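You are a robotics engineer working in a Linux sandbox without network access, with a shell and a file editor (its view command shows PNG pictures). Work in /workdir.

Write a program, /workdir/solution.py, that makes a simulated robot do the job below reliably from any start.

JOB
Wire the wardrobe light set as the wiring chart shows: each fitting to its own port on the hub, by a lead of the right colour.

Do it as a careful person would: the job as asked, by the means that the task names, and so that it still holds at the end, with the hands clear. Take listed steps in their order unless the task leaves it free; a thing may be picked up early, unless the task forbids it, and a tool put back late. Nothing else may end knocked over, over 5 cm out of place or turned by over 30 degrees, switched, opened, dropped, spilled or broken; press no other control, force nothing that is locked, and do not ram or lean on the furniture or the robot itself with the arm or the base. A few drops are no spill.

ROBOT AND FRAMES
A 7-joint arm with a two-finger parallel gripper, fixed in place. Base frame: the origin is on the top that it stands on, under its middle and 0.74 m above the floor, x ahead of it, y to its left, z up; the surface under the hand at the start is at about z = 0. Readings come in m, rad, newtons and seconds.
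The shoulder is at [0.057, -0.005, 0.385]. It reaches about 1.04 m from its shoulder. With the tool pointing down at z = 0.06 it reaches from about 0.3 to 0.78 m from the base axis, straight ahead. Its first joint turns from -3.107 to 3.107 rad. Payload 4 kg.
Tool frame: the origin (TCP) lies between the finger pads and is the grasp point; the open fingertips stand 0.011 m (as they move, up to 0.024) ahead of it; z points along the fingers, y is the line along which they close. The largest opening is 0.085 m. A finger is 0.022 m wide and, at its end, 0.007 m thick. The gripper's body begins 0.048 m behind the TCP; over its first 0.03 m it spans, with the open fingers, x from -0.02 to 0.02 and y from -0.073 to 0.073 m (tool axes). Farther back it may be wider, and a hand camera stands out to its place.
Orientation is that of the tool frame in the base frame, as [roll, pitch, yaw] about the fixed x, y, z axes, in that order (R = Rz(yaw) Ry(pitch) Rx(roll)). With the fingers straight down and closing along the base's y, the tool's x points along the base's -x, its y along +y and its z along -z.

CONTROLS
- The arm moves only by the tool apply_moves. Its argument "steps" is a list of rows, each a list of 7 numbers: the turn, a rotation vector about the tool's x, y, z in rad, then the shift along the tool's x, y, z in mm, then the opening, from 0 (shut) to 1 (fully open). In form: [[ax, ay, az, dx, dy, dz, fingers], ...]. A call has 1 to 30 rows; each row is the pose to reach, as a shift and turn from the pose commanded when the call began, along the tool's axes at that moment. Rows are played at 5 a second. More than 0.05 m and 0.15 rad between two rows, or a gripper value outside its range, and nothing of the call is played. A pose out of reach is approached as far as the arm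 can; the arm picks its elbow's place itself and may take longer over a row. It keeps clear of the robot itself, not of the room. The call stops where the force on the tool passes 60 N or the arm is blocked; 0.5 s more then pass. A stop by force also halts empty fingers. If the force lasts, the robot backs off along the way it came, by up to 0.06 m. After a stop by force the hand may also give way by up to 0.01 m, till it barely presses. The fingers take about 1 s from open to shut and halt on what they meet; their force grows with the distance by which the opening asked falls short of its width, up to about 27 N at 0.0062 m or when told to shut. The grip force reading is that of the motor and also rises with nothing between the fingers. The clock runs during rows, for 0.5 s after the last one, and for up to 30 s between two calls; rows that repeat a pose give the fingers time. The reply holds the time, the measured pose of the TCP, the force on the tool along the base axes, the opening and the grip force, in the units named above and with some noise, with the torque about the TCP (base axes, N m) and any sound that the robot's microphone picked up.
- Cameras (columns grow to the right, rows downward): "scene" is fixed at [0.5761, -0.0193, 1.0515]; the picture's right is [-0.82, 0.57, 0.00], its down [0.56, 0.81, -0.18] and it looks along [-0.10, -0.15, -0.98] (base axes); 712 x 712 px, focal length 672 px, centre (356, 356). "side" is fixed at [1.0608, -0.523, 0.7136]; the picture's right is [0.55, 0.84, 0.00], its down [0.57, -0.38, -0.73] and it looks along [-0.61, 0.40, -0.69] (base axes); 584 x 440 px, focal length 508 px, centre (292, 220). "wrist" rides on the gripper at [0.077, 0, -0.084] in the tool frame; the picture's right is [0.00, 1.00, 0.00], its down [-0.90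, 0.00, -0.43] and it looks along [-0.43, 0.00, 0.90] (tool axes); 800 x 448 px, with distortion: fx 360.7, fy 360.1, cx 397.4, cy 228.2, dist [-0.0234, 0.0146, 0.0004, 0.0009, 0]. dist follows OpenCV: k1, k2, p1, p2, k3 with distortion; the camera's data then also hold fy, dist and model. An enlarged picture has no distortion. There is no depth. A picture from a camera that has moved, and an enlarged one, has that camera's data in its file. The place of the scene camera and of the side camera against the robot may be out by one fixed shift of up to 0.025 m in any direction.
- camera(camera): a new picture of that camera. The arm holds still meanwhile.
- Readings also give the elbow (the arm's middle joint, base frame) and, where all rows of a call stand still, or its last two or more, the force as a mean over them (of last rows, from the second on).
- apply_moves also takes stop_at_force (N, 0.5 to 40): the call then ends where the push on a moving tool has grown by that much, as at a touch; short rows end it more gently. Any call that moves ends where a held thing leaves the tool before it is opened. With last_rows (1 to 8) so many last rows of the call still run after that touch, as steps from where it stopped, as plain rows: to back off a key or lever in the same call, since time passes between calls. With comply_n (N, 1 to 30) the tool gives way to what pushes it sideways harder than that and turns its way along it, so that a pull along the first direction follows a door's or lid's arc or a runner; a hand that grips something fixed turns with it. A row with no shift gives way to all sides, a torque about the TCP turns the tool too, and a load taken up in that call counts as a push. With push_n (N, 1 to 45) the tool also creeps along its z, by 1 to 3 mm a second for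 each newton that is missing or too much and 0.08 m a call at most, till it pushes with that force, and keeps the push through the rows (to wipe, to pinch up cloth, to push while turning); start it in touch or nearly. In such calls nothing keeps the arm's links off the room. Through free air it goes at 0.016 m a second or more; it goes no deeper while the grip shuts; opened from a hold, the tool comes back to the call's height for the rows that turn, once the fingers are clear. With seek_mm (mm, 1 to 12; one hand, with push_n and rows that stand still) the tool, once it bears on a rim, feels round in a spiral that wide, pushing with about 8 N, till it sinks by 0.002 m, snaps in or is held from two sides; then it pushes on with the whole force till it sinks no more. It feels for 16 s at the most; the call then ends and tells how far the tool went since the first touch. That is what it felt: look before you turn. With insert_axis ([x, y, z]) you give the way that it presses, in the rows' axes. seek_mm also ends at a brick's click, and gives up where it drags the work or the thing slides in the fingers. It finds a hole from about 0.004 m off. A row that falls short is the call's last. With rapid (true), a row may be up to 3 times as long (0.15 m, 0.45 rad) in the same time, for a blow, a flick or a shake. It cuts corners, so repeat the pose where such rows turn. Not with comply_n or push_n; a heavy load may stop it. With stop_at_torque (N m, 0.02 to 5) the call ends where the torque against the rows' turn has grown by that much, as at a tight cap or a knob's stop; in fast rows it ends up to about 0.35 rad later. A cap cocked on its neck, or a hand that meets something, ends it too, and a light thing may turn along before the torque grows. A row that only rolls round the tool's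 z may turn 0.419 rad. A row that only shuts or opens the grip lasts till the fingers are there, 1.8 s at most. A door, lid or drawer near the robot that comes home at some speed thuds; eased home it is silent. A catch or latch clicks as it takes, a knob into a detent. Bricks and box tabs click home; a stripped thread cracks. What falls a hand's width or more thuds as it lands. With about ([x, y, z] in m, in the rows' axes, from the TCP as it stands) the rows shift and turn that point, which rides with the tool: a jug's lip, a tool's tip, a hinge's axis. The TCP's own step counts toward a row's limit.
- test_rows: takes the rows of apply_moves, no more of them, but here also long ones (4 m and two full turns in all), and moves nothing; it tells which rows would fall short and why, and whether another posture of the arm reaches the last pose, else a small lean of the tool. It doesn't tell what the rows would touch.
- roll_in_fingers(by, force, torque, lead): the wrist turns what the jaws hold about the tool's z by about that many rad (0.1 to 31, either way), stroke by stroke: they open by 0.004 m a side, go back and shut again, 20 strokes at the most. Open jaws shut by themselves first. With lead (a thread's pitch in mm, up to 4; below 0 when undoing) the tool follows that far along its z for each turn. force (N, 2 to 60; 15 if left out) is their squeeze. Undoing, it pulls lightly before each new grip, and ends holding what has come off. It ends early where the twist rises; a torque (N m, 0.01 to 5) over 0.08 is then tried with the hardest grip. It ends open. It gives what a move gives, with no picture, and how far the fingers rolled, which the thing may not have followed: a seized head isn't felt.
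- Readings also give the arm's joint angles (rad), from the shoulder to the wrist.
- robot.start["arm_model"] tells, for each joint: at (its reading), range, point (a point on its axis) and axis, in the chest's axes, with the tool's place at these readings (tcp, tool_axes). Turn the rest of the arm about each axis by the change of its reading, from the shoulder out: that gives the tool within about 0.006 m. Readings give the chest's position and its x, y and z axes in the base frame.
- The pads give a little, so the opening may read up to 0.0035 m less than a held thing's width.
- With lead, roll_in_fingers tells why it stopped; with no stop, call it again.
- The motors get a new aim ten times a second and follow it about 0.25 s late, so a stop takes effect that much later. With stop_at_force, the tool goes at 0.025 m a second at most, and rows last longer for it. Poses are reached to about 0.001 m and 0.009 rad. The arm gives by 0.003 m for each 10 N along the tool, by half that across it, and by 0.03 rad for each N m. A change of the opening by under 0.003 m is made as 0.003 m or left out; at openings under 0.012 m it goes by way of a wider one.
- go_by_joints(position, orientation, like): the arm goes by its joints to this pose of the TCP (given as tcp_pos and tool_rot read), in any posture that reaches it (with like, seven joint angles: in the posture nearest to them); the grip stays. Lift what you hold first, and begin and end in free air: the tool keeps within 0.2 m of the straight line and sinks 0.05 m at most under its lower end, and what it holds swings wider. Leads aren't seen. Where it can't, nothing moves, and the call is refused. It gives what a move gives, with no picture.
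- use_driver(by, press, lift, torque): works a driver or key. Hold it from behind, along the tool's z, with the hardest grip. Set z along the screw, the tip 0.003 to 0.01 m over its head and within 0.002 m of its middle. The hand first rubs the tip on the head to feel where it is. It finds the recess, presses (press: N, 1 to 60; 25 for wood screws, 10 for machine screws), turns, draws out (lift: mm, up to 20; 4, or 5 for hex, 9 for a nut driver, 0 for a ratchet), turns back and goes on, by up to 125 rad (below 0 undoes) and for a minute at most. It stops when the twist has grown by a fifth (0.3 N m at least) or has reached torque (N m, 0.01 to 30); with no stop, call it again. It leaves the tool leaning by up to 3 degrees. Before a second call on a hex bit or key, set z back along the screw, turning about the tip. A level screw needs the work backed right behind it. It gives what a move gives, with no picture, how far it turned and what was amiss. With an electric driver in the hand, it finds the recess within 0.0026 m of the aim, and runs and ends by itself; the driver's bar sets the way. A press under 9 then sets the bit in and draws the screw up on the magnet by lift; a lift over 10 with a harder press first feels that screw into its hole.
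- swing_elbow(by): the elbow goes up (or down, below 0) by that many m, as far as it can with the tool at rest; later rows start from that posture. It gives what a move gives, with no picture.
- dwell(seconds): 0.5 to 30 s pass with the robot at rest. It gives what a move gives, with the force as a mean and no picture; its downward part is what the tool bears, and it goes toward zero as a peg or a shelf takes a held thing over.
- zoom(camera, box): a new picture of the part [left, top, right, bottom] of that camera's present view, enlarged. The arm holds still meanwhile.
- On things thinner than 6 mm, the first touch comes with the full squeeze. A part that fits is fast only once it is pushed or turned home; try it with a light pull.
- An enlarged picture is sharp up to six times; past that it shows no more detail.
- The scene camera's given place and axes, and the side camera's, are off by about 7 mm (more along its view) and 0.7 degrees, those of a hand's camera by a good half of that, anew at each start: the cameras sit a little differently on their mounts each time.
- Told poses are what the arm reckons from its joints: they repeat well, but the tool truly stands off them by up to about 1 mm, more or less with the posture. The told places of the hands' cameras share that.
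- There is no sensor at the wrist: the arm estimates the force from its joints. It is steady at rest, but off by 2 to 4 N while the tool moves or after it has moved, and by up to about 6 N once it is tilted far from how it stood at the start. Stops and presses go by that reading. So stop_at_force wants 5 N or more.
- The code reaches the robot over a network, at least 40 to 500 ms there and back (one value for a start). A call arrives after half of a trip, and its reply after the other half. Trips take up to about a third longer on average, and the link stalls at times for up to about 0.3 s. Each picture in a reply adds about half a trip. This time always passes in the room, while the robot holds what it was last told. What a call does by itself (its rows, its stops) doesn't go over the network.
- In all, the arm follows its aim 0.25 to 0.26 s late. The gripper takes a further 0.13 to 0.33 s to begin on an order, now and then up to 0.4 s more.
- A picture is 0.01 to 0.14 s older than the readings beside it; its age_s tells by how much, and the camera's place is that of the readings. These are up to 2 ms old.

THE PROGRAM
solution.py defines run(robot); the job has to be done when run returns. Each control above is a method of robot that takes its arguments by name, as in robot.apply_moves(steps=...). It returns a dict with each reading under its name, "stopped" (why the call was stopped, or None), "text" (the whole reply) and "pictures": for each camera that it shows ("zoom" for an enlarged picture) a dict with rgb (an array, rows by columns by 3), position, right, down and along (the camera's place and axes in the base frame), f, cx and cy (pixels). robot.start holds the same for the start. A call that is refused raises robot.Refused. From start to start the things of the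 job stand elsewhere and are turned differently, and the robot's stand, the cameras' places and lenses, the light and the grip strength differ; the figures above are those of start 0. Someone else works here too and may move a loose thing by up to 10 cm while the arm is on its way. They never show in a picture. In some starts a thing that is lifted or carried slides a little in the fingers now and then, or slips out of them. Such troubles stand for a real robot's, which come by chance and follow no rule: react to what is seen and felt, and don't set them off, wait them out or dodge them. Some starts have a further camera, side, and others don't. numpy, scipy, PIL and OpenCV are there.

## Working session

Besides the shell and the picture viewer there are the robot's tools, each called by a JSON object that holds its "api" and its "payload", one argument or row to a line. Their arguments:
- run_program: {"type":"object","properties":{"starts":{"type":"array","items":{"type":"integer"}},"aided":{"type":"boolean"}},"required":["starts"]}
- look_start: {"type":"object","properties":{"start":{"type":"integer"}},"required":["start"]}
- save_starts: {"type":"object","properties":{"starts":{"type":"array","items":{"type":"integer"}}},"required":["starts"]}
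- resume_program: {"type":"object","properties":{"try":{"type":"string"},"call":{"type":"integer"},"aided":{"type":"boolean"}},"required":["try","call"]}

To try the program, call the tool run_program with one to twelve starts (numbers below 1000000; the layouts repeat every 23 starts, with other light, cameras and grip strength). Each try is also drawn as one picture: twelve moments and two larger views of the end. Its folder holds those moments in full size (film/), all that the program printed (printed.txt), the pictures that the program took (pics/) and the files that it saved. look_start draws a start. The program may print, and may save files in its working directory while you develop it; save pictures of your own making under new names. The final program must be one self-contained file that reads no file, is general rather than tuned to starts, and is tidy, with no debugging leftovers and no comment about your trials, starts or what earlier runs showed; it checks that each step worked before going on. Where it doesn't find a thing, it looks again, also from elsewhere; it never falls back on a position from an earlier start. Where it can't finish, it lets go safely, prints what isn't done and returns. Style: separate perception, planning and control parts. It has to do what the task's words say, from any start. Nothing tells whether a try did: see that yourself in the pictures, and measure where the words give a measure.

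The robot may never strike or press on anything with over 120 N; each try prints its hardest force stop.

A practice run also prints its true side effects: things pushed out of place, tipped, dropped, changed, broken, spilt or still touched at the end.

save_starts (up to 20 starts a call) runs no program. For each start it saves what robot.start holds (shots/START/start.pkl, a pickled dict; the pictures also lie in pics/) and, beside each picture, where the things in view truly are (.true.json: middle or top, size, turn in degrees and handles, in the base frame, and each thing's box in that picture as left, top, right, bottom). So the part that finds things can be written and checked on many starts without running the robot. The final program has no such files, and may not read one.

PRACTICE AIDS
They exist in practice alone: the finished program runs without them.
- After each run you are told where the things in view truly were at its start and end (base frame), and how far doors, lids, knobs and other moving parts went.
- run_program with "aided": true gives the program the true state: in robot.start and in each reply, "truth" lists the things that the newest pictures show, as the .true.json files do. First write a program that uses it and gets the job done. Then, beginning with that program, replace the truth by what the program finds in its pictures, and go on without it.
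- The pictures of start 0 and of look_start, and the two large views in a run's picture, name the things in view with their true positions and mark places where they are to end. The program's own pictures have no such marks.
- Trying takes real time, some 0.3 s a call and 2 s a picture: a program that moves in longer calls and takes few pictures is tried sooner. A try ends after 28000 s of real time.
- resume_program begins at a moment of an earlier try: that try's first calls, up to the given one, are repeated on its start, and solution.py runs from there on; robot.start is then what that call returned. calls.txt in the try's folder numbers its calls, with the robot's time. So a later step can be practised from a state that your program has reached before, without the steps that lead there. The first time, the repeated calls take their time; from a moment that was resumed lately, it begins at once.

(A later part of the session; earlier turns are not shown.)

```bash
cd /workdir; cat dev/src/50_paths.py dev/src/60_tasks.py
```

```text
# ----------------------------------------------------------------------------
# Planning: the arm and its paths
# ----------------------------------------------------------------------------

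def hand_rot(forward, pitch=0.0, roll=0.0):
    """The tool's axes with the fingers down and the camera behind; a positive pitch leans the wrist forward."""
    back, side = -unit(forward), level(np.cross(UP, forward))
    return np.c_[back, side, np.cross(back, side)] @ turn([roll, 0, 0]) @ turn([0, pitch, 0])


def wrist_of(pose):
    return pose.pos - WRIST_LENGTH * pose.rot[..., 2]


def line(start, end, stride=0.04):
    """Poses along the straight way from start to end."""
    count = int(max(norm(end.pos - start.pos) / stride, start.angle_to(end) / 0.13)) + 1
    return [start.toward(end, (k + 1) / count) for k in range(count)]


class Chain:
    """The arm's kinematics, for many postures at once."""

    STIFFNESS = np.array([1300, 1300, 600, 600, 300, 300, 300])

    def __init__(self, start):
        model, chest = start["arm_model"], Pose(np.array(start["chest position"]), np.array(start["chest axes"]).T)
        self.points, self.axes = chest.outer(model["point"]), unit(model["axis"] @ chest.rot.T)
        self.at, (self.low, self.high) = np.array(model["at"]), np.array(model["range"]).T
        self.tool = Pose(np.array(start["tcp_pos"]), Rotation.from_euler("xyz", start["tool_rot"]).as_matrix())
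        self.shoulder = at_height(self.points[0], self.points[1, 2])

    def forward(self, joints):
        """The tool's places and axes, the joints' places and the Jacobians."""
        rot, shift = np.tile(np.eye(3), (len(joints), 1, 1)), np.zeros((len(joints), 3))
        points, axes = [], []
        for point, axis, angles in zip(self.points, self.axes, (joints - self.at).T):
            points.append(rot @ point + shift)
            axes.append(rot @ axis)
            rot = rot @ turn(np.outer(angles, axis))
            shift = points[-1] - rot @ point
        points, axes, pos = np.stack(points, 1), np.stack(axes, 1), rot @ self.tool.pos + shift
        return pos, rot @ self.tool.rot, points, np.dstack([np.cross(axes, pos[:, None] - points), axes]).swapaxes(1, 2)

    def step(self, joints, pos, rot):
        """The least joint motions toward the tool poses, and how far off those were."""
        now_pos, now_rot, _, jacobian = self.forward(joints)
        error = np.c_[pos - now_pos, turn_vector(rot @ now_rot.swapaxes(1, 2))]
        across = jacobian.swapaxes(1, 2)
        return (across @ np.linalg.solve(jacobian @ across + 1e-5 * np.eye(6), error[..., None]))[..., 0], norm(error)

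    def margin(self, joints):
        return np.minimum(joints - self.low, self.high - joints).min(-1)

    def postures(self, pose):
        """Postures that reach a pose: the elbow swung to several places, shoulder and wrist either way round."""
        def ball_joint(rot):
            first, middle = bearing(rot[:, 2]), np.arccos(np.clip(rot[2, 2], -1, 1))
            last = -bearing((turn([0, -middle, 0]) @ turn(-first * UP) @ rot)[:, 0])
            return np.array([[first, middle, last], [first + np.pi, -middle, last + np.pi]])

        upper, fore = norm(self.points[3] - self.shoulder), norm(self.points[5] - self.points[3])
        offset = wrist_of(pose) - self.shoulder
        bend = np.arccos(np.clip((offset @ offset - upper ** 2 - fore ** 2) / (2 * upper * fore), -1, 1))
        dip = np.arccos(unit(offset)[2]) - np.arctan2(fore * np.sin(bend), upper + fore * np.cos(bend))
        hand = pose.rot @ self.forward(np.zeros((1, 7)))[1][0].T
        joints = []
        for swing in np.linspace(-1.1, 1.1, 11):
            upper_arm = turn(swing * unit(offset)) @ turn(bearing(offset) * UP) @ turn([0, dip, 0])
            joints += [np.r_[shoulder, bend, wrist * [-1, 1, 1]] for shoulder in ball_joint(upper_arm)
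                       for wrist in ball_joint(turn([0, -bend, 0]) @ upper_arm.T @ hand)]
        joints = np.array(joints)
        for _ in range(3):
            change, error = self.step(joints, pose.pos, pose.rot)
            joints = wrapped(joints + change)
        return joints[(error < 1e-3) & (self.margin(joints) > 0.08) & (np.abs(joints[:, 0] - bearing(offset)) < 1.9)]

    def give(self, joints, force, moment):
        """The shift and the turn by which the aim must lead the tool for it to exert a force and a moment."""
        jacobian = self.forward(joints[None])[3][0]
        return np.split(jacobian / self.STIFFNESS @ jacobian.T @ np.r_[force, moment], 2)


class Room:
    """What stands on the table, as boxes, each with its frame."""

    def __init__(self, kit=None, chart=None):
        self.boxes = [(BASE, box) for box in STAND_BOXES]
        self.screens = list(self.boxes)
        if kit is not None:
            half = CHART_HALF_WIDTH + (0.01 if chart else 0.15)
            self.screens.append((chart or chart_frame(kit), np.array([[-half, 0, -0.16], [half, CHART_LENGTH + 0.01, 0.008]])))
            batten = np.array([BATTEN_BOX[0], at_height(BATTEN_BOX[1], FITTING_BOXES[0][1, 2])])
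            self.boxes = self.screens + [(kit, PLATE_BOX), (kit, HUB_BOX), (kit, batten)]

    def distance(self, points):
        return np.min([box_distance(frame.inner(points), box) for frame, box in self.boxes], 0)

    def clearances(self, pos, rot):
        """The room round the hand's body and round its fingers, at each tool pose."""
        points = pos[:, None] + np.vstack([HAND_BALLS[:, :3], FINGER_POINTS]) @ rot.swapaxes(1, 2)
        distances = np.minimum(self.distance(points), points[..., 2] + 0.004)
        return (distances[:, :len(HAND_BALLS)] - HAND_BALLS[:, 3]).min(1), distances[:, len(HAND_BALLS):].min(1)

    def arm_clearance(self, joint_points):
        shoulder, elbow, wrist = (joint_points[:, k] for k in (1, 3, 5))
        points = np.concatenate([np.linspace(shoulder, elbow, 8)[3:-1], np.linspace(elbow, wrist, 5)])
        return np.minimum(self.distance(points), points[..., 2] - 0.12).min(0) - 0.055


@dataclass(eq=False)
class Plan:
    """Poses to go through, poses that must be possible afterwards, a cost, and what was chosen."""
    path: list
    onward: list = field(default_factory=list)
    cost: float = 0.0
    choice: object = None


class Paths:
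    """Shapes paths for the hand and tries them out on the arm's model."""

    NEAREST, FARTHEST, HIGH = 0.256, 0.722, 0.44

    def __init__(self, chain):
        self.chain, self.room = chain, Room()

    def possible(self, *poses):
        """Whether all these poses are within reach and leave the hand free."""
        poses = Pose(np.array([pose.pos for pose in poses]), np.array([pose.rot for pose in poses]))
        reach = norm(wrist_of(poses) - self.chain.shoulder)
        if reach.min() < self.NEAREST or reach.max() > self.FARTHEST:
            return False
        body, fingers = self.room.clearances(poses.pos, poses.rot)
        return body.min() > 0.003 and fingers.min() > 0

    def within_reach(self, pose):
        """The pose, moved toward or away from the arm's base as far as the arm needs."""
        offset = wrist_of(pose) - self.chain.shoulder
        radii = np.sqrt(np.maximum(np.array([self.NEAREST + 0.01, self.FARTHEST - 0.015]) ** 2 - offset[2] ** 2, 0.24 ** 2))
        return pose.shifted((np.clip(norm(offset[:2]), *radii) - norm(offset[:2])) * level(offset))

    def raised(self, pose, height):
        return pose if pose.pos[2] >= height else self.within_reach(Pose(at_height(pose.pos, height), pose.rot))

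    def sweep(self, start, end, spin=0.0, gentle=False):
        """Poses on which the wrist goes round the base while the hand spins by about the angle given."""
        def coordinates(pose):
            offset, tilt = wrist_of(pose) - self.chain.shoulder, np.cross(pose.rot[:, 2], UP)
            lean = unit(tilt) * np.arctan2(norm(tilt), -pose.rot[2, 2])
            return np.r_[norm(offset), np.arcsin(unit(offset)[2]), bearing(offset), bearing(-turn(-lean) @ pose.rot[:, 0]), lean]

        def poses_at(shares):
            values = first + np.outer(0.5 - 0.5 * np.cos(np.pi * shares) if gentle else shares, last - first)
            reach, rise, around, spins = values[:, :4].T
            rots = turn(values[:, 4:]) @ turn(np.outer(spins, UP)) @ hand_rot(heading(0.0))
            wrists = (reach * np.cos(rise))[:, None] * heading(around) + np.outer(reach * np.sin(rise), UP)
            return self.chain.shoulder + wrists + WRIST_LENGTH * rots[..., 2], rots

        first, last = coordinates(start), coordinates(end)
        last[3] = first[3] + spin + wrapped(last[3] - first[3] - spin)
        places, rots = poses_at(np.linspace(0, 1, 21))
        rate = max(norm(np.diff(places, axis=0)).max() / 0.044, norm(turn_vector(rots[1:] @ rots[:-1].swapaxes(1, 2))).max() / 0.135)
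        count = int(np.ceil(20 * rate - 0.01))
        return [Pose(*pair) for pair in zip(*poses_at(np.arange(1, count + 1) / count))] if count else []

    def route(self, *poses, gentle=False):
        return [pose for start, end in zip(poses, poses[1:]) for pose in self.sweep(start, end, gentle=gentle)]

    def transits(self, start, end, heights=(0.15, 0.36), gentle=False):
        """Ways up, across and down from start to end: at each height, with the hand spun either way round."""
        tops = {max(height, min(start.pos[2], end.pos[2])): (self.raised(start, height), self.raised(end, height))
                for height in heights}
        return [self.sweep(start, up) + self.sweep(up, over, spin, gentle) + self.sweep(over, end)
                for up, over in tops.values() for spin in (np.pi, -np.pi)]

    def rehearse(self, postures, paths):
        """The cost of following each path from its posture; infinite where the arm cannot."""
        def slack(joints, pos, rot):
            body, fingers = self.room.clearances(pos, rot)
            body = np.minimum(body, self.room.arm_clearance(self.chain.forward(joints)[2]))
            return np.c_[(self.chain.margin(joints) - 0.02) / 0.3, body / 0.03, fingers / MM, (np.abs(joints[:, 5]) - 0.05) / 0.3]

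        joints, lengths = np.array(postures, float), np.array([len(path) for path in paths])
        least = np.ones((len(paths), 4))
        floor = np.minimum(slack(joints, *self.chain.forward(joints)[:2]) - 0.05, 0)
        alive = np.ones(len(paths), bool)
        for row in range(lengths.max()):
            live = np.flatnonzero(alive & (row < lengths))
            if not len(live):
                break
            pos, rot = np.array([paths[k][row].pos for k in live]), np.array([paths[k][row].rot for k in live])
            moved = joints[live]
            for share in (0.5, 1, 1):
                change, error = self.chain.step(moved, pos, rot)
                moved = moved + share * change
            least[live] = np.minimum(least[live], slack(moved, pos, rot))
            alive[live] = (error < 0.02) & (np.abs(moved - joints[live]).max(1) < 0.6) & (least[live] >= floor[live]).all(1)
            joints[live] = moved
        return np.where(alive, lengths / 40 + (1 - least) ** 2 @ [2, 2, 1, 1.5], np.inf)

    def best(self, joints, plans):
        """The cheapest plan that the arm can follow from its posture, or None."""
        if not plans:
            return None
        costs = self.rehearse([joints] * len(plans), [plan.path + plan.onward for plan in plans]) + [plan.cost for plan in plans]
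        return replace(plans[costs.argmin()], cost=costs.min()) if np.isfinite(costs.min()) else None

    def direct_approach(self, pose, joints, plans):
        """The best of the plans, with the way to its first pose put before it."""
        return self.best(joints, [replace(plan, path=transit + plan.path)
                                  for plan in plans for transit in self.transits(pose, plan.path[0])])

    def changeovers(self, joints, plans):
        """Pairs of a plan that begins high up and the posture to begin it in, the best first."""
        pairs = []
        for plan in plans:
            high = self.raised(plan.path[0], self.HIGH)
            lowered = replace(plan, path=[high] + self.sweep(high, plan.path[0]) + plan.path)
            pairs += [(lowered, posture) for posture in self.chain.postures(high)]
        if not pairs:
            return []
        postures = np.array([posture for _, posture in pairs])
        costs = self.rehearse(postures, [plan.path + plan.onward for plan, _ in pairs])
        costs += 2 + 0.1 * np.abs(postures - joints).max(1) + 0.3 * np.abs(postures[:, 2]) + [plan.cost for plan, _ in pairs]
        costs[self.room.arm_clearance(self.chain.forward(postures)[2]) < 0.01] = np.inf
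        return [(replace(pairs[k][0], cost=costs[k]), postures[k]) for k in np.argsort(costs)[:6] if np.isfinite(costs[k])]


# ----------------------------------------------------------------------------
# Planning: views, grasps and carries
# ----------------------------------------------------------------------------

class Viewpoints:
    """Many poses of the hand round a place, and what its camera would see from each."""

    def __init__(self, paths, around, mount, lens, count=7000):
        chance = np.random.default_rng(0)
        pos = around.outer(chance.uniform([-0.55, -0.38, 0.16], [0.55, 0.15, 0.46], (count, 3)))
        rot = (turn(at_height(chance.uniform(-0.35, 0.35, (count, 2)), 0))
               @ turn(np.outer(chance.uniform(-np.pi, np.pi, count), UP)) @ hand_rot(heading(0.0)))
        offset = wrist_of(Pose(pos, rot)) - paths.chain.shoulder
        usable = ((norm(offset[:, :2]) > 0.27) & (norm(offset) < 0.7) & (np.abs(bearing(offset) + 0.4) < 2.0)
                  & (np.minimum(*paths.room.clearances(pos, rot)) > 0.05))
        self.pos, self.rot, self.paths, self.lens = pos[usable], rot[usable], paths, lens
        self.eyes, self.axes = self.pos + self.rot @ mount.pos, self.rot @ mount.rot

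    def sharpness(self, views, places, normal):
        """Pixels to a millimetre for each view and place; less on a slant, zero out of sight."""
        rays = np.float32(places) - np.float32(self.eyes[views, None])
        local = rays @ np.float32(self.axes[views])
        slopes = local[..., :2] / np.maximum(local[..., 2:], 1e-3)
        shown = (np.abs(slopes) < 0.93 * self.lens.centre / self.lens.focal).all(-1) & ~behind_gripper(slopes * [0.7, 1] + [0, 0.03], 0.0)
        return shown * np.maximum(-unit(rays) @ normal, 0) ** 2 * MM * self.lens.focal[0] / norm(rays)

    def plans(self, places, normal, merit, unlike=()):
        """Plans for the views of these places with the highest merit(sharpness), and unlike earlier poses."""
        novelty = np.ones(len(self.pos))
        for pose in unlike:
            novelty = np.minimum(novelty, 0.5 * norm(turn_vector(self.rot @ pose.rot.T)) + 2 * norm(self.pos - pose.pos))
        views = np.argsort(-novelty * merit(self.sharpness(slice(None), places, normal)))[:150]
        hidden = np.any([box_between(frame.inner(self.eyes[views, None]), frame.inner(places + 0.012 * normal), box)
                         for frame, box in self.paths.room.boxes], 0)
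        merits = novelty[views] * merit(self.sharpness(views, places, normal) * ~hidden)
        return [Plan([Pose(self.pos[views[k]], self.rot[views[k]])], cost=5 * (1 - merits[k] / merits.max()), choice=merits[k])
                for k in np.argsort(-merits)[:16] if merits[k] > 0]


@dataclass(eq=False)
class Hold:
    """A piece by which a lead can be taken; ahead is the length of lead from there to the wanted plug."""
    piece: Piece
    cord: Cord
    ahead: float
    clutter: float


def plug_hold(scene, cord):
    showing = replace(cord.plug, centre=scene.table.resting_place(cord.plug.centre, BODY_RADIUS))
    return Hold(showing, cord, 0.0, clutter(scene.leads_at, cord.plug))


def cord_holds(scene, cord, toward_plug=True):
    """Holds along a cord, for fetching the plug that it was followed from or else the one at its far end."""
    holds = []
    for k in range(6, len(cord.points) - 6, 3):
        chord, length = cord.points[k - 2] - cord.points[k + 2], k * Cord.STEP - TAIL_END
        piece = Piece(cord.plug.colour, cord.points[k], unit(chord if toward_plug else -chord), False)
        if cord_likeness(scene.colour_at, piece.centre, piece.axis) > 0.2:
            holds.append(Hold(replace(piece, centre=scene.table.resting_place(piece.centre, CORD_RADIUS)), cord,
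                              length if toward_plug else LEAD_LENGTH - length, clutter(scene.leads_at, piece)))
    return holds


def loose_holds(scene):
    """The holds on leads that are in no port."""
    in_ports = [cord.plug for cord in scene.seated.values()]
    return [hold for cord in scene.loose if cord.far_plug not in in_ports and len(cord.points) > 8
            for hold in [plug_hold(scene, cord)] + cord_holds(scene, cord)]


def free_end_holds(scene, earlier, anchor, expected):
    """The holds on the free end of the lead in the anchor port."""
    seated = scene.seated[anchor]

    def evidence(cord):
        traced = (cord.far_plug is seated.plug) + (seated.far_plug is cord.plug)
        elsewhere = cord.far_plug not in (None, seated.plug)
        arrived = mean_cover(earlier.leads_at, cord.plug.centre, cord.plug.axis, [-9, 0, 9], [-3, 0, 3]) < 0.6
        as_laid = expected is not None and norm(cord.plug.centre - expected) < 0.1
        return 2 * traced - 2 * elsewhere + arrived + as_laid

    cord = max((cord for cord in scene.loose if norm(cord.plug.centre - seated.plug.centre) < LEAD_LENGTH + 0.03),
               key=evidence, default=None)
    holds = cord_holds(scene, seated, toward_plug=False)
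    if cord and evidence(cord) >= 2:
        holds = [plug_hold(scene, cord)] + cord_holds(scene, cord)
    return [hold for hold in holds if 0 <= hold.ahead < 0.17]


def grasp_pose(piece, pitch):
    """The fingers astride a piece, their tips just above what it lies on; a plug's front stays free."""
    setback, spare = (3 * MM + 9 * MM * max(pitch, 0), 0.8 * MM) if piece.is_plug else (0.0, -0.5 * MM)
    under = piece.radius - spare - FINGER_HALF * abs(np.sin(pitch))
    rot = hand_rot(piece.axis, pitch)
    return Pose(piece.at(-setback) + under * hand_rot(piece.axis)[:, 2] - FINGERTIP * rot[:, 2], rot)


def in_tool(piece, tool):
    return replace(piece, centre=tool.inner(piece.centre), axis=piece.axis @ tool.rot)


def pitch_of(held):
    return np.arctan2(-held.axis[2], -held.axis[0])


def holding_at(held, centre, forward, roll=0.0):
    """The tool's pose that puts a held piece at a place, pointing forward."""
    rot = hand_rot(forward, pitch_of(held), roll)
    return Pose(centre - rot @ held.centre, rot)


class Carries:
    """Plans how leads are taken up, carried to the ports and laid down."""

    STAND_OFF, OVER_KIT, HANGING = 15 * MM, 0.125, 0.46

    def __init__(self, paths, kit):
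        self.paths, self.kit, self.inward = paths, kit, kit.rot[:, 1]

    def mouth(self, port):
        return self.kit.outer(PORTS[port])

    def seat(self, mouth, held, roll):
        return holding_at(held, mouth - SEATED * self.inward, self.inward, roll)

    def rolls(self, port, held):
        """The least rolls of the hand about a held plug with which it can work at a port."""
        def workable(roll):
            seat = self.seat(self.mouth(port), held, roll)
            aim = norm(wrist_of(seat.shifted(0.025 * self.inward)) - self.paths.chain.shoulder)
            return (self.paths.NEAREST < aim < self.paths.FARTHEST
                    and self.paths.possible(seat, seat.shifted(-0.028 * self.inward)))

        return list(itertools.islice(filter(workable, sorted(np.linspace(-0.48, 0.48, 13), key=abs)), 2))

    def descent(self, port, held, roll):
        """The pose over a port, the way down to just before it, and the way on into it."""
        seat = self.seat(self.mouth(port), held, roll)
        before = seat.shifted(-self.STAND_OFF * self.inward)
        over = self.paths.within_reach(before.shifted(0.06 * UP - 0.01 * self.inward))
        return over, self.paths.sweep(over, before), [seat]

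    def close_views(self, grasp):
        """Two poses from which the hand's camera looks straight down at a grasp, and from one side."""
        aside = 0.055 * np.sign((self.paths.chain.shoulder + 0.45 * level(grasp.pos - self.paths.chain.shoulder) - grasp.pos)
                                @ grasp.rot[:, 1])
        return [self.paths.within_reach(Pose(grasp.outer(offset), grasp.rot))
                for offset in ([-0.05, 0, -0.115], [-0.015, aside, -0.115])]

    def taking(self, grasp):
        first, second = self.close_views(grasp)
        return first, self.paths.route(first, second, Pose(grasp.outer([0, 0, -0.05]), grasp.rot), grasp)

    def awkwardness(self, places):
        """The cost of having to take a plug up from each place."""
        radius = norm((places - self.paths.chain.shoulder)[..., :2])
        return (6 * ramp(radius, 0.32, 0.2) ** 2 + 6 * ramp(radius, 0.6, 0.76) ** 2
                + 6 * ramp(box_distance(at_height(places, 0.08), STAND_BOXES[0]), 0.09, 0.02) ** 2)

    def landings(self, room, port, next_port):
        """Costs and places before a port over which to let a lead's hanging plug down."""
        mouth, side = at_height(self.mouth(port), 0), np.sign(PORTS[next_port, 0] - PORTS[port, 0])
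        angles, runs = lattice(np.linspace(-1.5, 1.5, 31), [0.2, 0.24, 0.28]).reshape(-1, 2).T
        aways = heading(bearing(-self.inward) + angles)
        spots = mouth + (runs + np.array([0.03, 0.07, 0.11])[:, None])[..., None] * aways
        by_stand = box_distance(at_height(np.linspace(mouth, spots[1], 8), 0.08), STAND_BOXES[0]).min(0)
        costs = (10 * ramp(room(spots).min(0), 0.07, -0.02) ** 2 + self.awkwardness(spots[1])
                 + 4 * ramp(by_stand, 0.04, -0.02) ** 2 + 0.5 * np.abs(angles - 0.4 * side) + 5 * np.abs(runs - 0.24))
        chosen = []
        for _ in range(3):
            k = costs.argmin()
            chosen.append((costs[k], mouth + runs[k] * aways[k]))
            costs[np.abs(angles - angles[k]) < 0.35] = np.inf
        return chosen

    def hoists(self, start, over):
        """Ways to lift a lead clear of the table and to swing it over to a pose."""
        lifted = self.paths.raised(start, over.pos[2])
        rise = self.paths.route(start, self.paths.raised(start, min(start.pos[2] + 0.1, over.pos[2])), lifted)
        return [rise + self.paths.sweep(lifted, over, spin, gentle=True) for spin in (np.pi, -np.pi)]

    def loose_carries(self, start, held, port, landings):
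        """Plans that hang a lead from its plug and lay it out toward a port, so that the other plug lies free."""
        plans = []
        for roll, (cost, landing) in itertools.product(self.rolls(port, held), landings):
            over_port, down, onward = self.descent(port, held, roll)
            forward = level(self.mouth(port) - landing)
            over, touch = (self.paths.within_reach(holding_at(held, at_height(landing, z), forward))
                           for z in (self.HANGING, LEAD_LENGTH - 0.055))
            laying = self.paths.route(over, touch, over_port) + down
            plans += [Plan(hoist + laying, onward, cost + 3 * abs(roll), (roll, at_height(touch.pos, 0) - 0.07 * forward))
                      for hoist in self.hoists(start, over)]
        return plans

    def tethered_carries(self, start, held, port, anchor):
        """Plans that bring the free plug of a lead, seated in the anchor port, round to another port."""
        forward, side = level(start.rot @ held.axis), np.sign(PORTS[port, 0] - PORTS[anchor, 0])
        offset = at_height(start.outer(held.centre) - self.mouth(anchor), 0)
        slack = at_height(self.mouth(anchor) + min(norm(offset), 0.25) * unit(offset), self.OVER_KIT)
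        lifted = self.paths.within_reach(holding_at(held, slack, forward))
        facing = self.paths.within_reach(holding_at(held, self.kit.outer([PORTS[port, 0], -0.08, self.OVER_KIT]), self.inward))
        rise = self.paths.route(start, self.paths.within_reach(start.shifted(0.06 * UP - 0.01 * unit(offset))), lifted)
        bent = wrapped(bearing(forward) - bearing(-self.inward))
        plans = []
        for roll, way in itertools.product(self.rolls(port, held), (side, -side)):
            over_port, down, onward = self.descent(port, held, roll)
            path = rise + self.paths.sweep(lifted, facing, way * np.pi - bent) + self.paths.sweep(facing, over_port) + down
            plans.append(Plan(path, onward, 3 * abs(roll) + 20 * abs(PORTS[port, 0] - PORTS[anchor, 0]) * (way != side), (roll, None)))
        return plans

    def parkings(self, start, held, ahead, scene, room, anchor=None):
        """Plans that lay a held lead down so that the plug ahead comes to lie free and within easy reach."""
        chance, count = np.random.default_rng(0), 3000
        if anchor is None:
            ends = self.kit.outer(chance.uniform([-0.6, -0.4, 0], [0.6, 0.2, 0], (count, 3)))
            ways, hang = heading(chance.uniform(-np.pi, np.pi, count)), max(ahead, LEAD_LENGTH - ahead)
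            forwards = np.cross(UP, ways) * chance.choice([-1, 1], (count, 1))
        else:
            forwards = heading(bearing(-self.inward) + chance.uniform(-1.5, 1.5, count))
            ends = at_height(self.mouth(anchor), 0) + chance.uniform(0.07, 0.32, (count, 1)) * forwards
            ways, hang = -forwards, ahead
        touches = ends - 0.65 * max(hang - 0.06, 0) * ways
        spots = ends - 0.65 * max(ahead - 0.06, 0) * ways + min(ahead, 0.06) * forwards
        costs = (10 * ramp(room(spots), 0.07, -0.02) ** 2 + self.awkwardness(spots) + self.awkwardness(ends)
                 + 3 * ramp(room(ends), 0.02, 0.0) + norm(touches - start.pos))
        if anchor is None:
            trail = np.linspace(ends, touches - 0.08 * ways, 6)
            costs += (8 * ramp(scene.edge_distance(trail).min(0), 0.1, 0.02) + self.awkwardness(touches)
                      + 5 * ramp(self.paths.room.distance(at_height(trail, 0.06)).min(0), 0.14, 0.02) ** 2)
        else:
            costs += 100 * np.maximum(np.hypot(norm(touches - self.mouth(anchor)), hang) - (LEAD_LENGTH - ahead - 0.02), 0)
        plans = []
        for k in np.argsort(costs)[:8]:
            over, touch, low, end = (self.paths.within_reach(holding_at(held, at_height(place, z), forwards[k])) for place, z in (
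                (touches[k], max(hang + 0.065 * (anchor is None), self.OVER_KIT)), (touches[k], max(hang - 0.055, 0.06)),
                (ends[k], 0.05), (ends[k], held.radius + 4 * MM)))
            plans += [Plan(hoist + self.paths.route(over, touch, low, end), cost=costs[k], choice=spots[k])
                      for hoist in self.hoists(start, over)]
        return plans

    def fetches(self, hold, carries, pitches):
        """Plans to look at a hold from which taking it and one of carries(grasp, held) are possible."""
        plans = []
        for pitch in pitches:
            grasp = grasp_pose(hold.piece, pitch)
            if self.paths.possible(grasp, Pose(grasp.outer([0, 0, -0.05]), grasp.rot)):
                view, taking = self.taking(grasp)
                plans += [Plan([view], taking + carry.path + carry.onward, carry.cost + 4 * abs(pitch), pitch)
                          for carry in carries(grasp, in_tool(hold.piece, grasp))]
            if len({plan.choice for plan in plans}) == 2:
                break
        return plans
```

```bash
cd /workdir; cat dev/src/70_control.py dev/src/80_skills.py
```

```text
# ----------------------------------------------------------------------------
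# Control: the arm and the hand's camera
# ----------------------------------------------------------------------------

class Arm:
    """Sends motions to the robot and keeps its last readings."""

    def __init__(self, robot):
        self.robot, self.heard = robot, Counter()
        self.paths = Paths(Chain(robot.start))
        self.read(robot.start)
        self.aim, self.opening = self.pose, min(self.gap, WIDEST_GAP)

    def read(self, reply):
        self.pose = Pose(np.array(reply["tcp_pos"]), Rotation.from_euler("xyz", reply["tool_rot"]).as_matrix())
        self.joints, self.force, self.gap = np.array(reply["joint angles"]), np.array(reply["wrist_force"]), reply["finger_gap"]

    def call(self, control, **arguments):
        try:
            reply = getattr(self.robot, control)(**arguments)
        except self.robot.Refused as refusal:
            raise Setback(f"{control} was refused: {refusal}") from None
        self.heard.update(re.findall(r"\w+", " ".join(re.findall(r"heard: (.*)", reply["text"]))))
        if "tcp_pos" in reply:
            self.read(reply)
        return reply

    def follow(self, poses, pressing=False, **stops):
        """Aim at the poses in turn; returns why the arm stopped early, if it did."""
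        for part in np.array_split(np.array(poses), -(-len(poses) // 22)):
            rows = [[*turn_vector(self.aim.rot.T @ pose.rot), *self.aim.inner(pose.pos) / MM, self.opening / WIDEST_GAP]
                    for pose in part]
            stopped = self.call("apply_moves", steps=np.round(rows, 5).tolist(), **stops)["stopped"]
            self.aim = part[-1] if pressing and not stopped else self.pose
            if stopped:
                return stopped
        return None

    def move(self, poses):
        """Go through poses in free air and come to rest at the last."""
        if poses:
            stopped = self.follow(poses + poses[-1:])
            if stopped or norm(self.pose.pos - poses[-1].pos) > 0.008 or self.pose.angle_to(poses[-1]) > 0.05:
                raise Setback(f"the hand did not arrive ({stopped or 'out of reach'})")

    def settle(self, pose):
        """Go straight to a near pose, as exactly as the arm can."""
        for _ in range(4):
            if norm(self.pose.pos - pose.pos) < 0.35 * MM and self.pose.angle_to(pose) < 0.01:
                break
            self.move(line(self.pose, pose, 0.02))

    def set_gap(self, gap):
        if gap != self.opening:
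            self.opening = gap
            self.follow([self.aim], pressing=True)

    def rise(self, height):
        self.move(self.paths.sweep(self.pose, self.paths.raised(self.pose, height)))

    def carry_out(self, plans):
        """Follow the best of the plans, which begin where the hand is."""
        plan = self.paths.best(self.joints, plans)
        if plan is None:
            raise Setback("the arm has no way on from here")
        self.move(plan.path)
        return plan

    def approach(self, plans, cost_limit=np.inf):
        """Bring the empty hand along the best of the plans, in another posture if need be; None where none is possible."""
        direct = self.paths.direct_approach(self.pose, self.joints, plans)
        direct = direct if direct and direct.cost < cost_limit else None
        if direct is None or direct.cost > min(plan.cost + len(plan.onward) / 40 for plan in plans) + 3:
            for plan, posture in self.paths.changeovers(self.joints, plans):
                if plan.cost < (direct.cost if direct else cost_limit) and self.change_posture(plan.path[0], posture):
                    self.move(plan.path)
                    return plan
            direct = direct and self.paths.direct_approach(self.pose, self.joints, plans)
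        if direct:
            self.move(direct.path)
        return direct

    def change_posture(self, pose, posture):
        try:
            self.rise(self.paths.HIGH - 0.01)
        except Setback:
            if self.pose.pos[2] < 0.2:
                raise
        try:
            self.call("go_by_joints", position=pose.pos.tolist(), like=posture.tolist(),
                      orientation=Rotation.from_matrix(pose.rot).as_euler("xyz").tolist())
        except Setback:
            return False
        self.aim = self.pose
        if np.abs(self.joints - posture).max() > 0.3 or norm(self.pose.pos - pose.pos) > 0.01:
            raise Setback("the arm did not take up the posture")
        return True


class Eye:
    """The hand's camera."""

    def __init__(self, arm, start):
        self.arm, self.error = arm, np.zeros(6)
        self.lens = Picture(start["pictures"]["wrist"])
        self.mount = Pose(arm.pose.inner(self.lens.told.pos), arm.pose.rot.T @ self.lens.told.rot)
        self.size = np.array(self.lens.rgb.shape[1::-1])

    def whole(self):
        return Picture(self.arm.call("camera", camera="wrist")["pictures"]["wrist"], self.arm.gap).remount(self.error)

    def part(self, middle, share):
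        """An enlarged picture of a share of the view's width, round a pixel."""
        half = share * self.size / 2
        middle = np.clip(middle, half, self.size - half)
        reply = self.arm.call("zoom", camera="wrist", box=[int(round(x)) for x in (*middle - half, *middle + half)])
        return Picture(reply["pictures"]["zoom"], self.arm.gap).remount(self.error)

    def halves(self):
        return [self.part([side, 0], 0.6) for side in (0, self.size[0])]

    def close_up(self, place, radius):
        self.lens.told = Pose(self.arm.pose.outer(self.mount.pos), self.arm.pose.rot @ self.mount.rot)
        self.lens.remount(self.error)
        return self.part(self.lens.project(place), np.clip(2 * radius / self.lens.pixel_size(place) / self.size[1], 0.17, 1))


# ----------------------------------------------------------------------------
# Control: looking round
# ----------------------------------------------------------------------------

class Scout:
    """Carries the hand's camera about to find the kit, to read the chart and to survey the table."""

    SHARP = 0.4

    def __init__(self, arm, eye):
        self.arm, self.eye = arm, eye
        self.kit = self.chart = self.views = None

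    def know(self, kit, chart):
        self.kit, self.chart = kit, chart
        self.arm.paths.room = Room(kit, chart)
        self.views = Viewpoints(self.arm.paths, kit, self.eye.mount, self.eye.lens)

    def go_to_view(self, places, normal, merit, unlike=(), least=0.0):
        plans = self.views.plans(places, normal, merit, unlike)
        return self.arm.approach([plan for plan in plans if plan.choice > least]) is not None

    def overview(self):
        return Picture(self.arm.call("camera", camera="scene")["pictures"]["scene"])

    def overviews(self):
        """Pictures in which the kit may show: first the fixed camera's, then the hand's from high up."""
        yield self.overview()
        for angle in (0.0, -0.8, 0.8, -1.5, 1.4):
            place = at_height(self.arm.paths.chain.shoulder + 0.42 * heading(angle), Paths.HIGH)
            if self.arm.approach([Plan([Pose(place, hand_rot(heading(angle + spin)))]) for spin in (-1, 1)]):
                yield self.overview()
                yield self.eye.whole()

    def find_kit(self):
        for picture in self.overviews():
            kit, score = locate_kit([picture])
            if score > 0.45 and self.measure_kit(kit):
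                return
        raise Setback("the kit was not found")

    def measure_kit(self, kit):
        """Look at the ports from several sides to learn exactly where the kit is and how the camera sits."""
        self.know(kit, None)
        sightings, poses = [], []
        while len(sightings) < 5 and len(poses) < 3 + 2 * len(sightings):
            enough = 0.6 if sightings else 0.25
            if not self.go_to_view(kit.outer(PORTS), -kit.rot[:, 1], lambda sharp: np.minimum(sharp, enough).sum(1), poses):
                return False
            poses.append(self.arm.pose)
            picture = self.eye.whole()
            guess = kit if sightings else locate_kit([picture], kit)[0]
            ports, pixels = port_sightings(picture, guess, 12 * MM)
            if len(ports) >= 6:
                found, error, misfit = calibrate(sightings + [(picture, ports, pixels)], guess)
                if misfit < 0.4:
                    kit, self.eye.error = found, error
                    sightings.append((picture, ports, pixels))
        self.know(kit, None)
        return len(sightings) == 5

    def read_wiring(self):
        """Find the chart and read its wires, from one side after another until they are certain."""
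        def merit(sharp):
            return np.minimum(sharp, 0.6).mean(1) * (sharp > 0.15).mean(1) ** 6

        drawing = at_height(lattice(np.linspace(-0.2, 0.2, 9), [0.11, 0.18, 0.25]).reshape(-1, 2), 0)
        poses = []
        for _ in range(8):
            chart = self.chart or chart_frame(self.kit)
            self.go_to_view(chart.outer(drawing), chart.rot[:, 2], merit, poses)
            poses.append(self.arm.pose)
            for take_picture in (self.eye.whole, self.overview):
                picture = take_picture()
                chart, score = locate_chart(picture, self.kit)
                wires = read_chart(picture, chart)
                if wires or score > 0.6:
                    self.know(self.kit, self.chart if self.chart and picture.gap is None else chart)
                if wires:
                    return wires
        raise Setback("the chart could not be read")

    def table_places(self, low, high):
        """Places of the table, in a part of the kit's frame, where nothing stands."""
        places = self.kit.outer(at_height(lattice(*(np.arange(*span, 0.04) for span in zip(low, high))).reshape(-1, 2), 0))
        return places[self.arm.paths.room.distance(places + 0.02 * UP) > 0.01]

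    def survey(self, table, places, unlike=()):
        """Add views to the map until it shows the places sharply, as far as they can be seen; returns the poses."""
        zoom, wanted, poses = 1 / 0.6, np.ones(len(places)), []

        def shown():
            return table.sample(places, table.quality) / zoom

        def gain(sharp):
            return np.maximum(np.minimum(sharp, self.SHARP) - shown(), 0) @ wanted / self.SHARP / len(places)

        while len(poses) < 6 and self.go_to_view(places, UP, gain, list(unlike) + poses, 0.02 * bool(table.cameras)):
            poses.append(self.arm.pose)
            for picture in self.eye.halves():
                table.add(picture, self.arm.paths.room.screens)
        if not table.cameras:
            raise Setback("the table could not be seen")
        return poses


# ----------------------------------------------------------------------------
# Control: handling leads
# ----------------------------------------------------------------------------

class Fitter:
    """Takes leads up, puts their plugs into ports and presses them home."""

    def __init__(self, arm, eye, carries):
        self.arm, self.eye, self.carries = arm, eye, carries
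        self.kit, self.inward = carries.kit, carries.inward
        self.held = None

    def take(self, hold, pitch, fussy):
        """From the first close view of a hold: measure the piece and shut the fingers on it."""
        arm, paths = self.arm, self.arm.paths
        pictures = [self.eye.close_up(hold.piece.centre, 0.045)]
        arm.move(paths.sweep(arm.pose, self.carries.close_views(grasp_pose(hold.piece, pitch))[1]))
        pictures.append(self.eye.close_up(hold.piece.centre, 0.045))
        piece, beside = measure_piece(pictures, hold.piece) or (None, 0)
        if piece is None:
            raise Setback("the lead is not where it was seen")
        if fussy and beside > hold.clutter + 0.08:
            raise Setback("something lies where the fingers would go")
        grasp = grasp_pose(piece, pitch)
        high, hover = (Pose(grasp.outer([0, 0, -back]), grasp.rot) for back in (0.05, 0.015))
        arm.opening = PLUG_GAP if piece.is_plug else CORD_GAP
        arm.carry_out([Plan(paths.route(arm.pose, high, hover), [grasp])])
        arm.settle(hover)
        arm.follow(line(hover, grasp, 0.005), stop_at_force=10)
        if (grasp.pos - arm.pose.pos) @ grasp.rot[:, 2] > 2.2 * MM:
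            raise Setback("the fingers met something on the way down")
        arm.set_gap(0.0)
        if not 2 * piece.radius - 1.5 * MM < arm.gap < 2 * piece.radius + MM:
            raise Setback(f"the fingers shut to {arm.gap / MM:.1f} mm")
        held = in_tool(piece, arm.pose)
        self.held = replace(held, centre=held.centre * [1, 0, 1], axis=unit(held.axis * [1, 0, 1]))
        if norm(self.kit.outer(PORTS) - piece.at(PIN_TIP)).min() < 0.012:
            arm.move(line(arm.pose, arm.pose.shifted(-0.014 * self.inward), 0.004))

    def release(self):
        """Open the fingers a little and draw them off along their length."""
        self.arm.set_gap(PLUG_GAP)
        self.held = None
        self.arm.follow(line(self.arm.pose, Pose(self.arm.pose.outer([0, 0, -0.03]), self.arm.pose.rot), 0.015))

    def line_up(self, port, roll):
        """Before a port: measure the held plug and the hole, and bring them into line; returns the hole's place."""
        for _ in range(4):
            picture = self.eye.close_up(self.arm.pose.outer(self.held.at(0.006)), 0.034)
            held = measure_held_plug(picture, self.arm.pose, self.held)
            if held is None:
                raise Setback("the plug has shifted in the fingers")
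            self.held, mouth = held, self.carries.mouth(port)
            hole = find_port(picture, self.kit, port, 3.5 * MM)
            if hole is not None:
                ray = unit(hole - picture.camera.pos)
                mouth = hole + ((mouth - hole) @ ray) * ray
            seat = self.carries.seat(mouth, held, roll)
            before = seat.shifted(-Carries.STAND_OFF * self.inward)
            if self.arm.paths.best(self.arm.joints, [Plan(line(self.arm.pose, seat.shifted(-CATCH * self.inward)))]) is None:
                raise Setback("the plug sits too badly in the fingers")
            if norm(before.pos - self.arm.pose.pos) < 4 * MM:
                return mouth
            self.arm.settle(before)
        raise Setback("the plug could not be lined up")

    def loaded(self, pose, mouth, force):
        """The aim at which the tool, held up at a pose, pushes into a port with a force."""
        shift, swing = self.arm.paths.chain.give(self.arm.joints, force * self.inward, np.cross(mouth - pose.pos, force * self.inward))
        return Pose(pose.pos + shift, turn(swing) @ pose.rot)

    def wiggle(self, pose, mouth, radius, forces):
        """Push toward a pose while circling twice, so that the pin slips off the hole's rim."""
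        shares = np.linspace(0, 1, 17)[1:]
        circle = heading(4 * np.pi * shares)[:, [0, 2, 1]] @ self.kit.rot.T
        offsets = radius * np.minimum(1, 4 * np.minimum(shares, 1 - shares))[:, None] * circle
        aims = [self.loaded(pose.shifted(offset), mouth, force) for offset, force in zip(offsets, np.linspace(*forces, 16))]
        return self.arm.follow(line(self.arm.aim, aims[0], 0.003) + aims[1:], pressing=True)

    def press(self, mouth, forces, travel):
        """Push straight in, ever harder, till the plug snaps home or the fingers have gone too far."""
        arm, start, trim, snaps = self.arm, self.arm.pose, np.zeros(3), self.arm.heard["snap"]
        for force in forces:
            gone = (arm.pose.pos - start.pos) @ self.inward
            if arm.heard["snap"] > snaps or gone > travel:
                break
            on_line = start.shifted(gone * self.inward)
            trim += 0.8 * (on_line.pos - arm.pose.pos)
            if arm.follow(line(arm.aim, self.loaded(on_line.shifted(trim), mouth, force), 0.002), pressing=True):
                break
        arm.follow(line(arm.aim, arm.pose, 0.008))

    def insert(self, port, roll):
        """Put the held plug into a port and push; returns the hole's place."""
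        arm = self.arm
        for radius in MM * np.array([1.3, 2.0, 2.8]):
            mouth = self.line_up(port, roll)
            caught = self.carries.seat(mouth, self.held, roll).shifted(-CATCH * self.inward)
            arm.settle(caught.shifted(-7 * MM * self.inward))
            stopped = self.wiggle(caught, mouth, radius, (1, 8))
            if not stopped and (caught.pos - arm.pose.pos) @ self.inward < 1.2 * MM:
                self.press(mouth, (13, 17, 21, 25, 29), CATCH + 1.5 * MM)
                self.release()
                return mouth
            arm.move(line(arm.aim, caught.shifted((CATCH - Carries.STAND_OFF) * self.inward), 0.005))
        raise Setback("the pin did not go into the port")

    def press_by_tail(self, mouth, roll, pitch, gap):
        """Take a plug that stands out of its seat by the tail and push on its shoulder, where the fingers cannot slide."""
        arm = self.arm
        rot = hand_rot(self.inward, pitch, roll)
        against = Pose(mouth - (SEATED + gap + BODY_HALF + FINGER_HALF / np.cos(pitch)) * self.inward
                       - (FINGERTIP - 8 * MM) * rot[:, 2], rot)
        behind = against.shifted(-2 * MM * self.inward)
        hover = Pose(behind.outer([0, 0, -0.02]), rot)
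        arm.carry_out([Plan(line(arm.pose, hover), [behind, against])])
        arm.settle(hover)
        if arm.follow(line(hover, behind, 0.005), stop_at_force=10):
            raise Setback("the fingers met something beside the plug")
        arm.set_gap(0.0)
        if not self.wiggle(against.shifted((gap - CATCH) * self.inward), mouth, MM, (2, 10)):
            self.press(mouth, (15, 19, 23, 27, 31, 35), CATCH + 5 * MM)
        self.release()

    def secure(self, mouth, colour, roll, pitch):
        """With the hand over a port: see whether its plug is home, and press it home if not."""
        for attempt in range(4):
            gap = seat_gap(self.eye.close_up(mouth - SEATED * self.inward, 0.03), self.kit, mouth, colour)
            if gap is None or gap < CATCH / 2 or attempt == 3:
                return gap is not None and gap < CATCH / 2
            self.press_by_tail(mouth, roll, pitch, gap)
```

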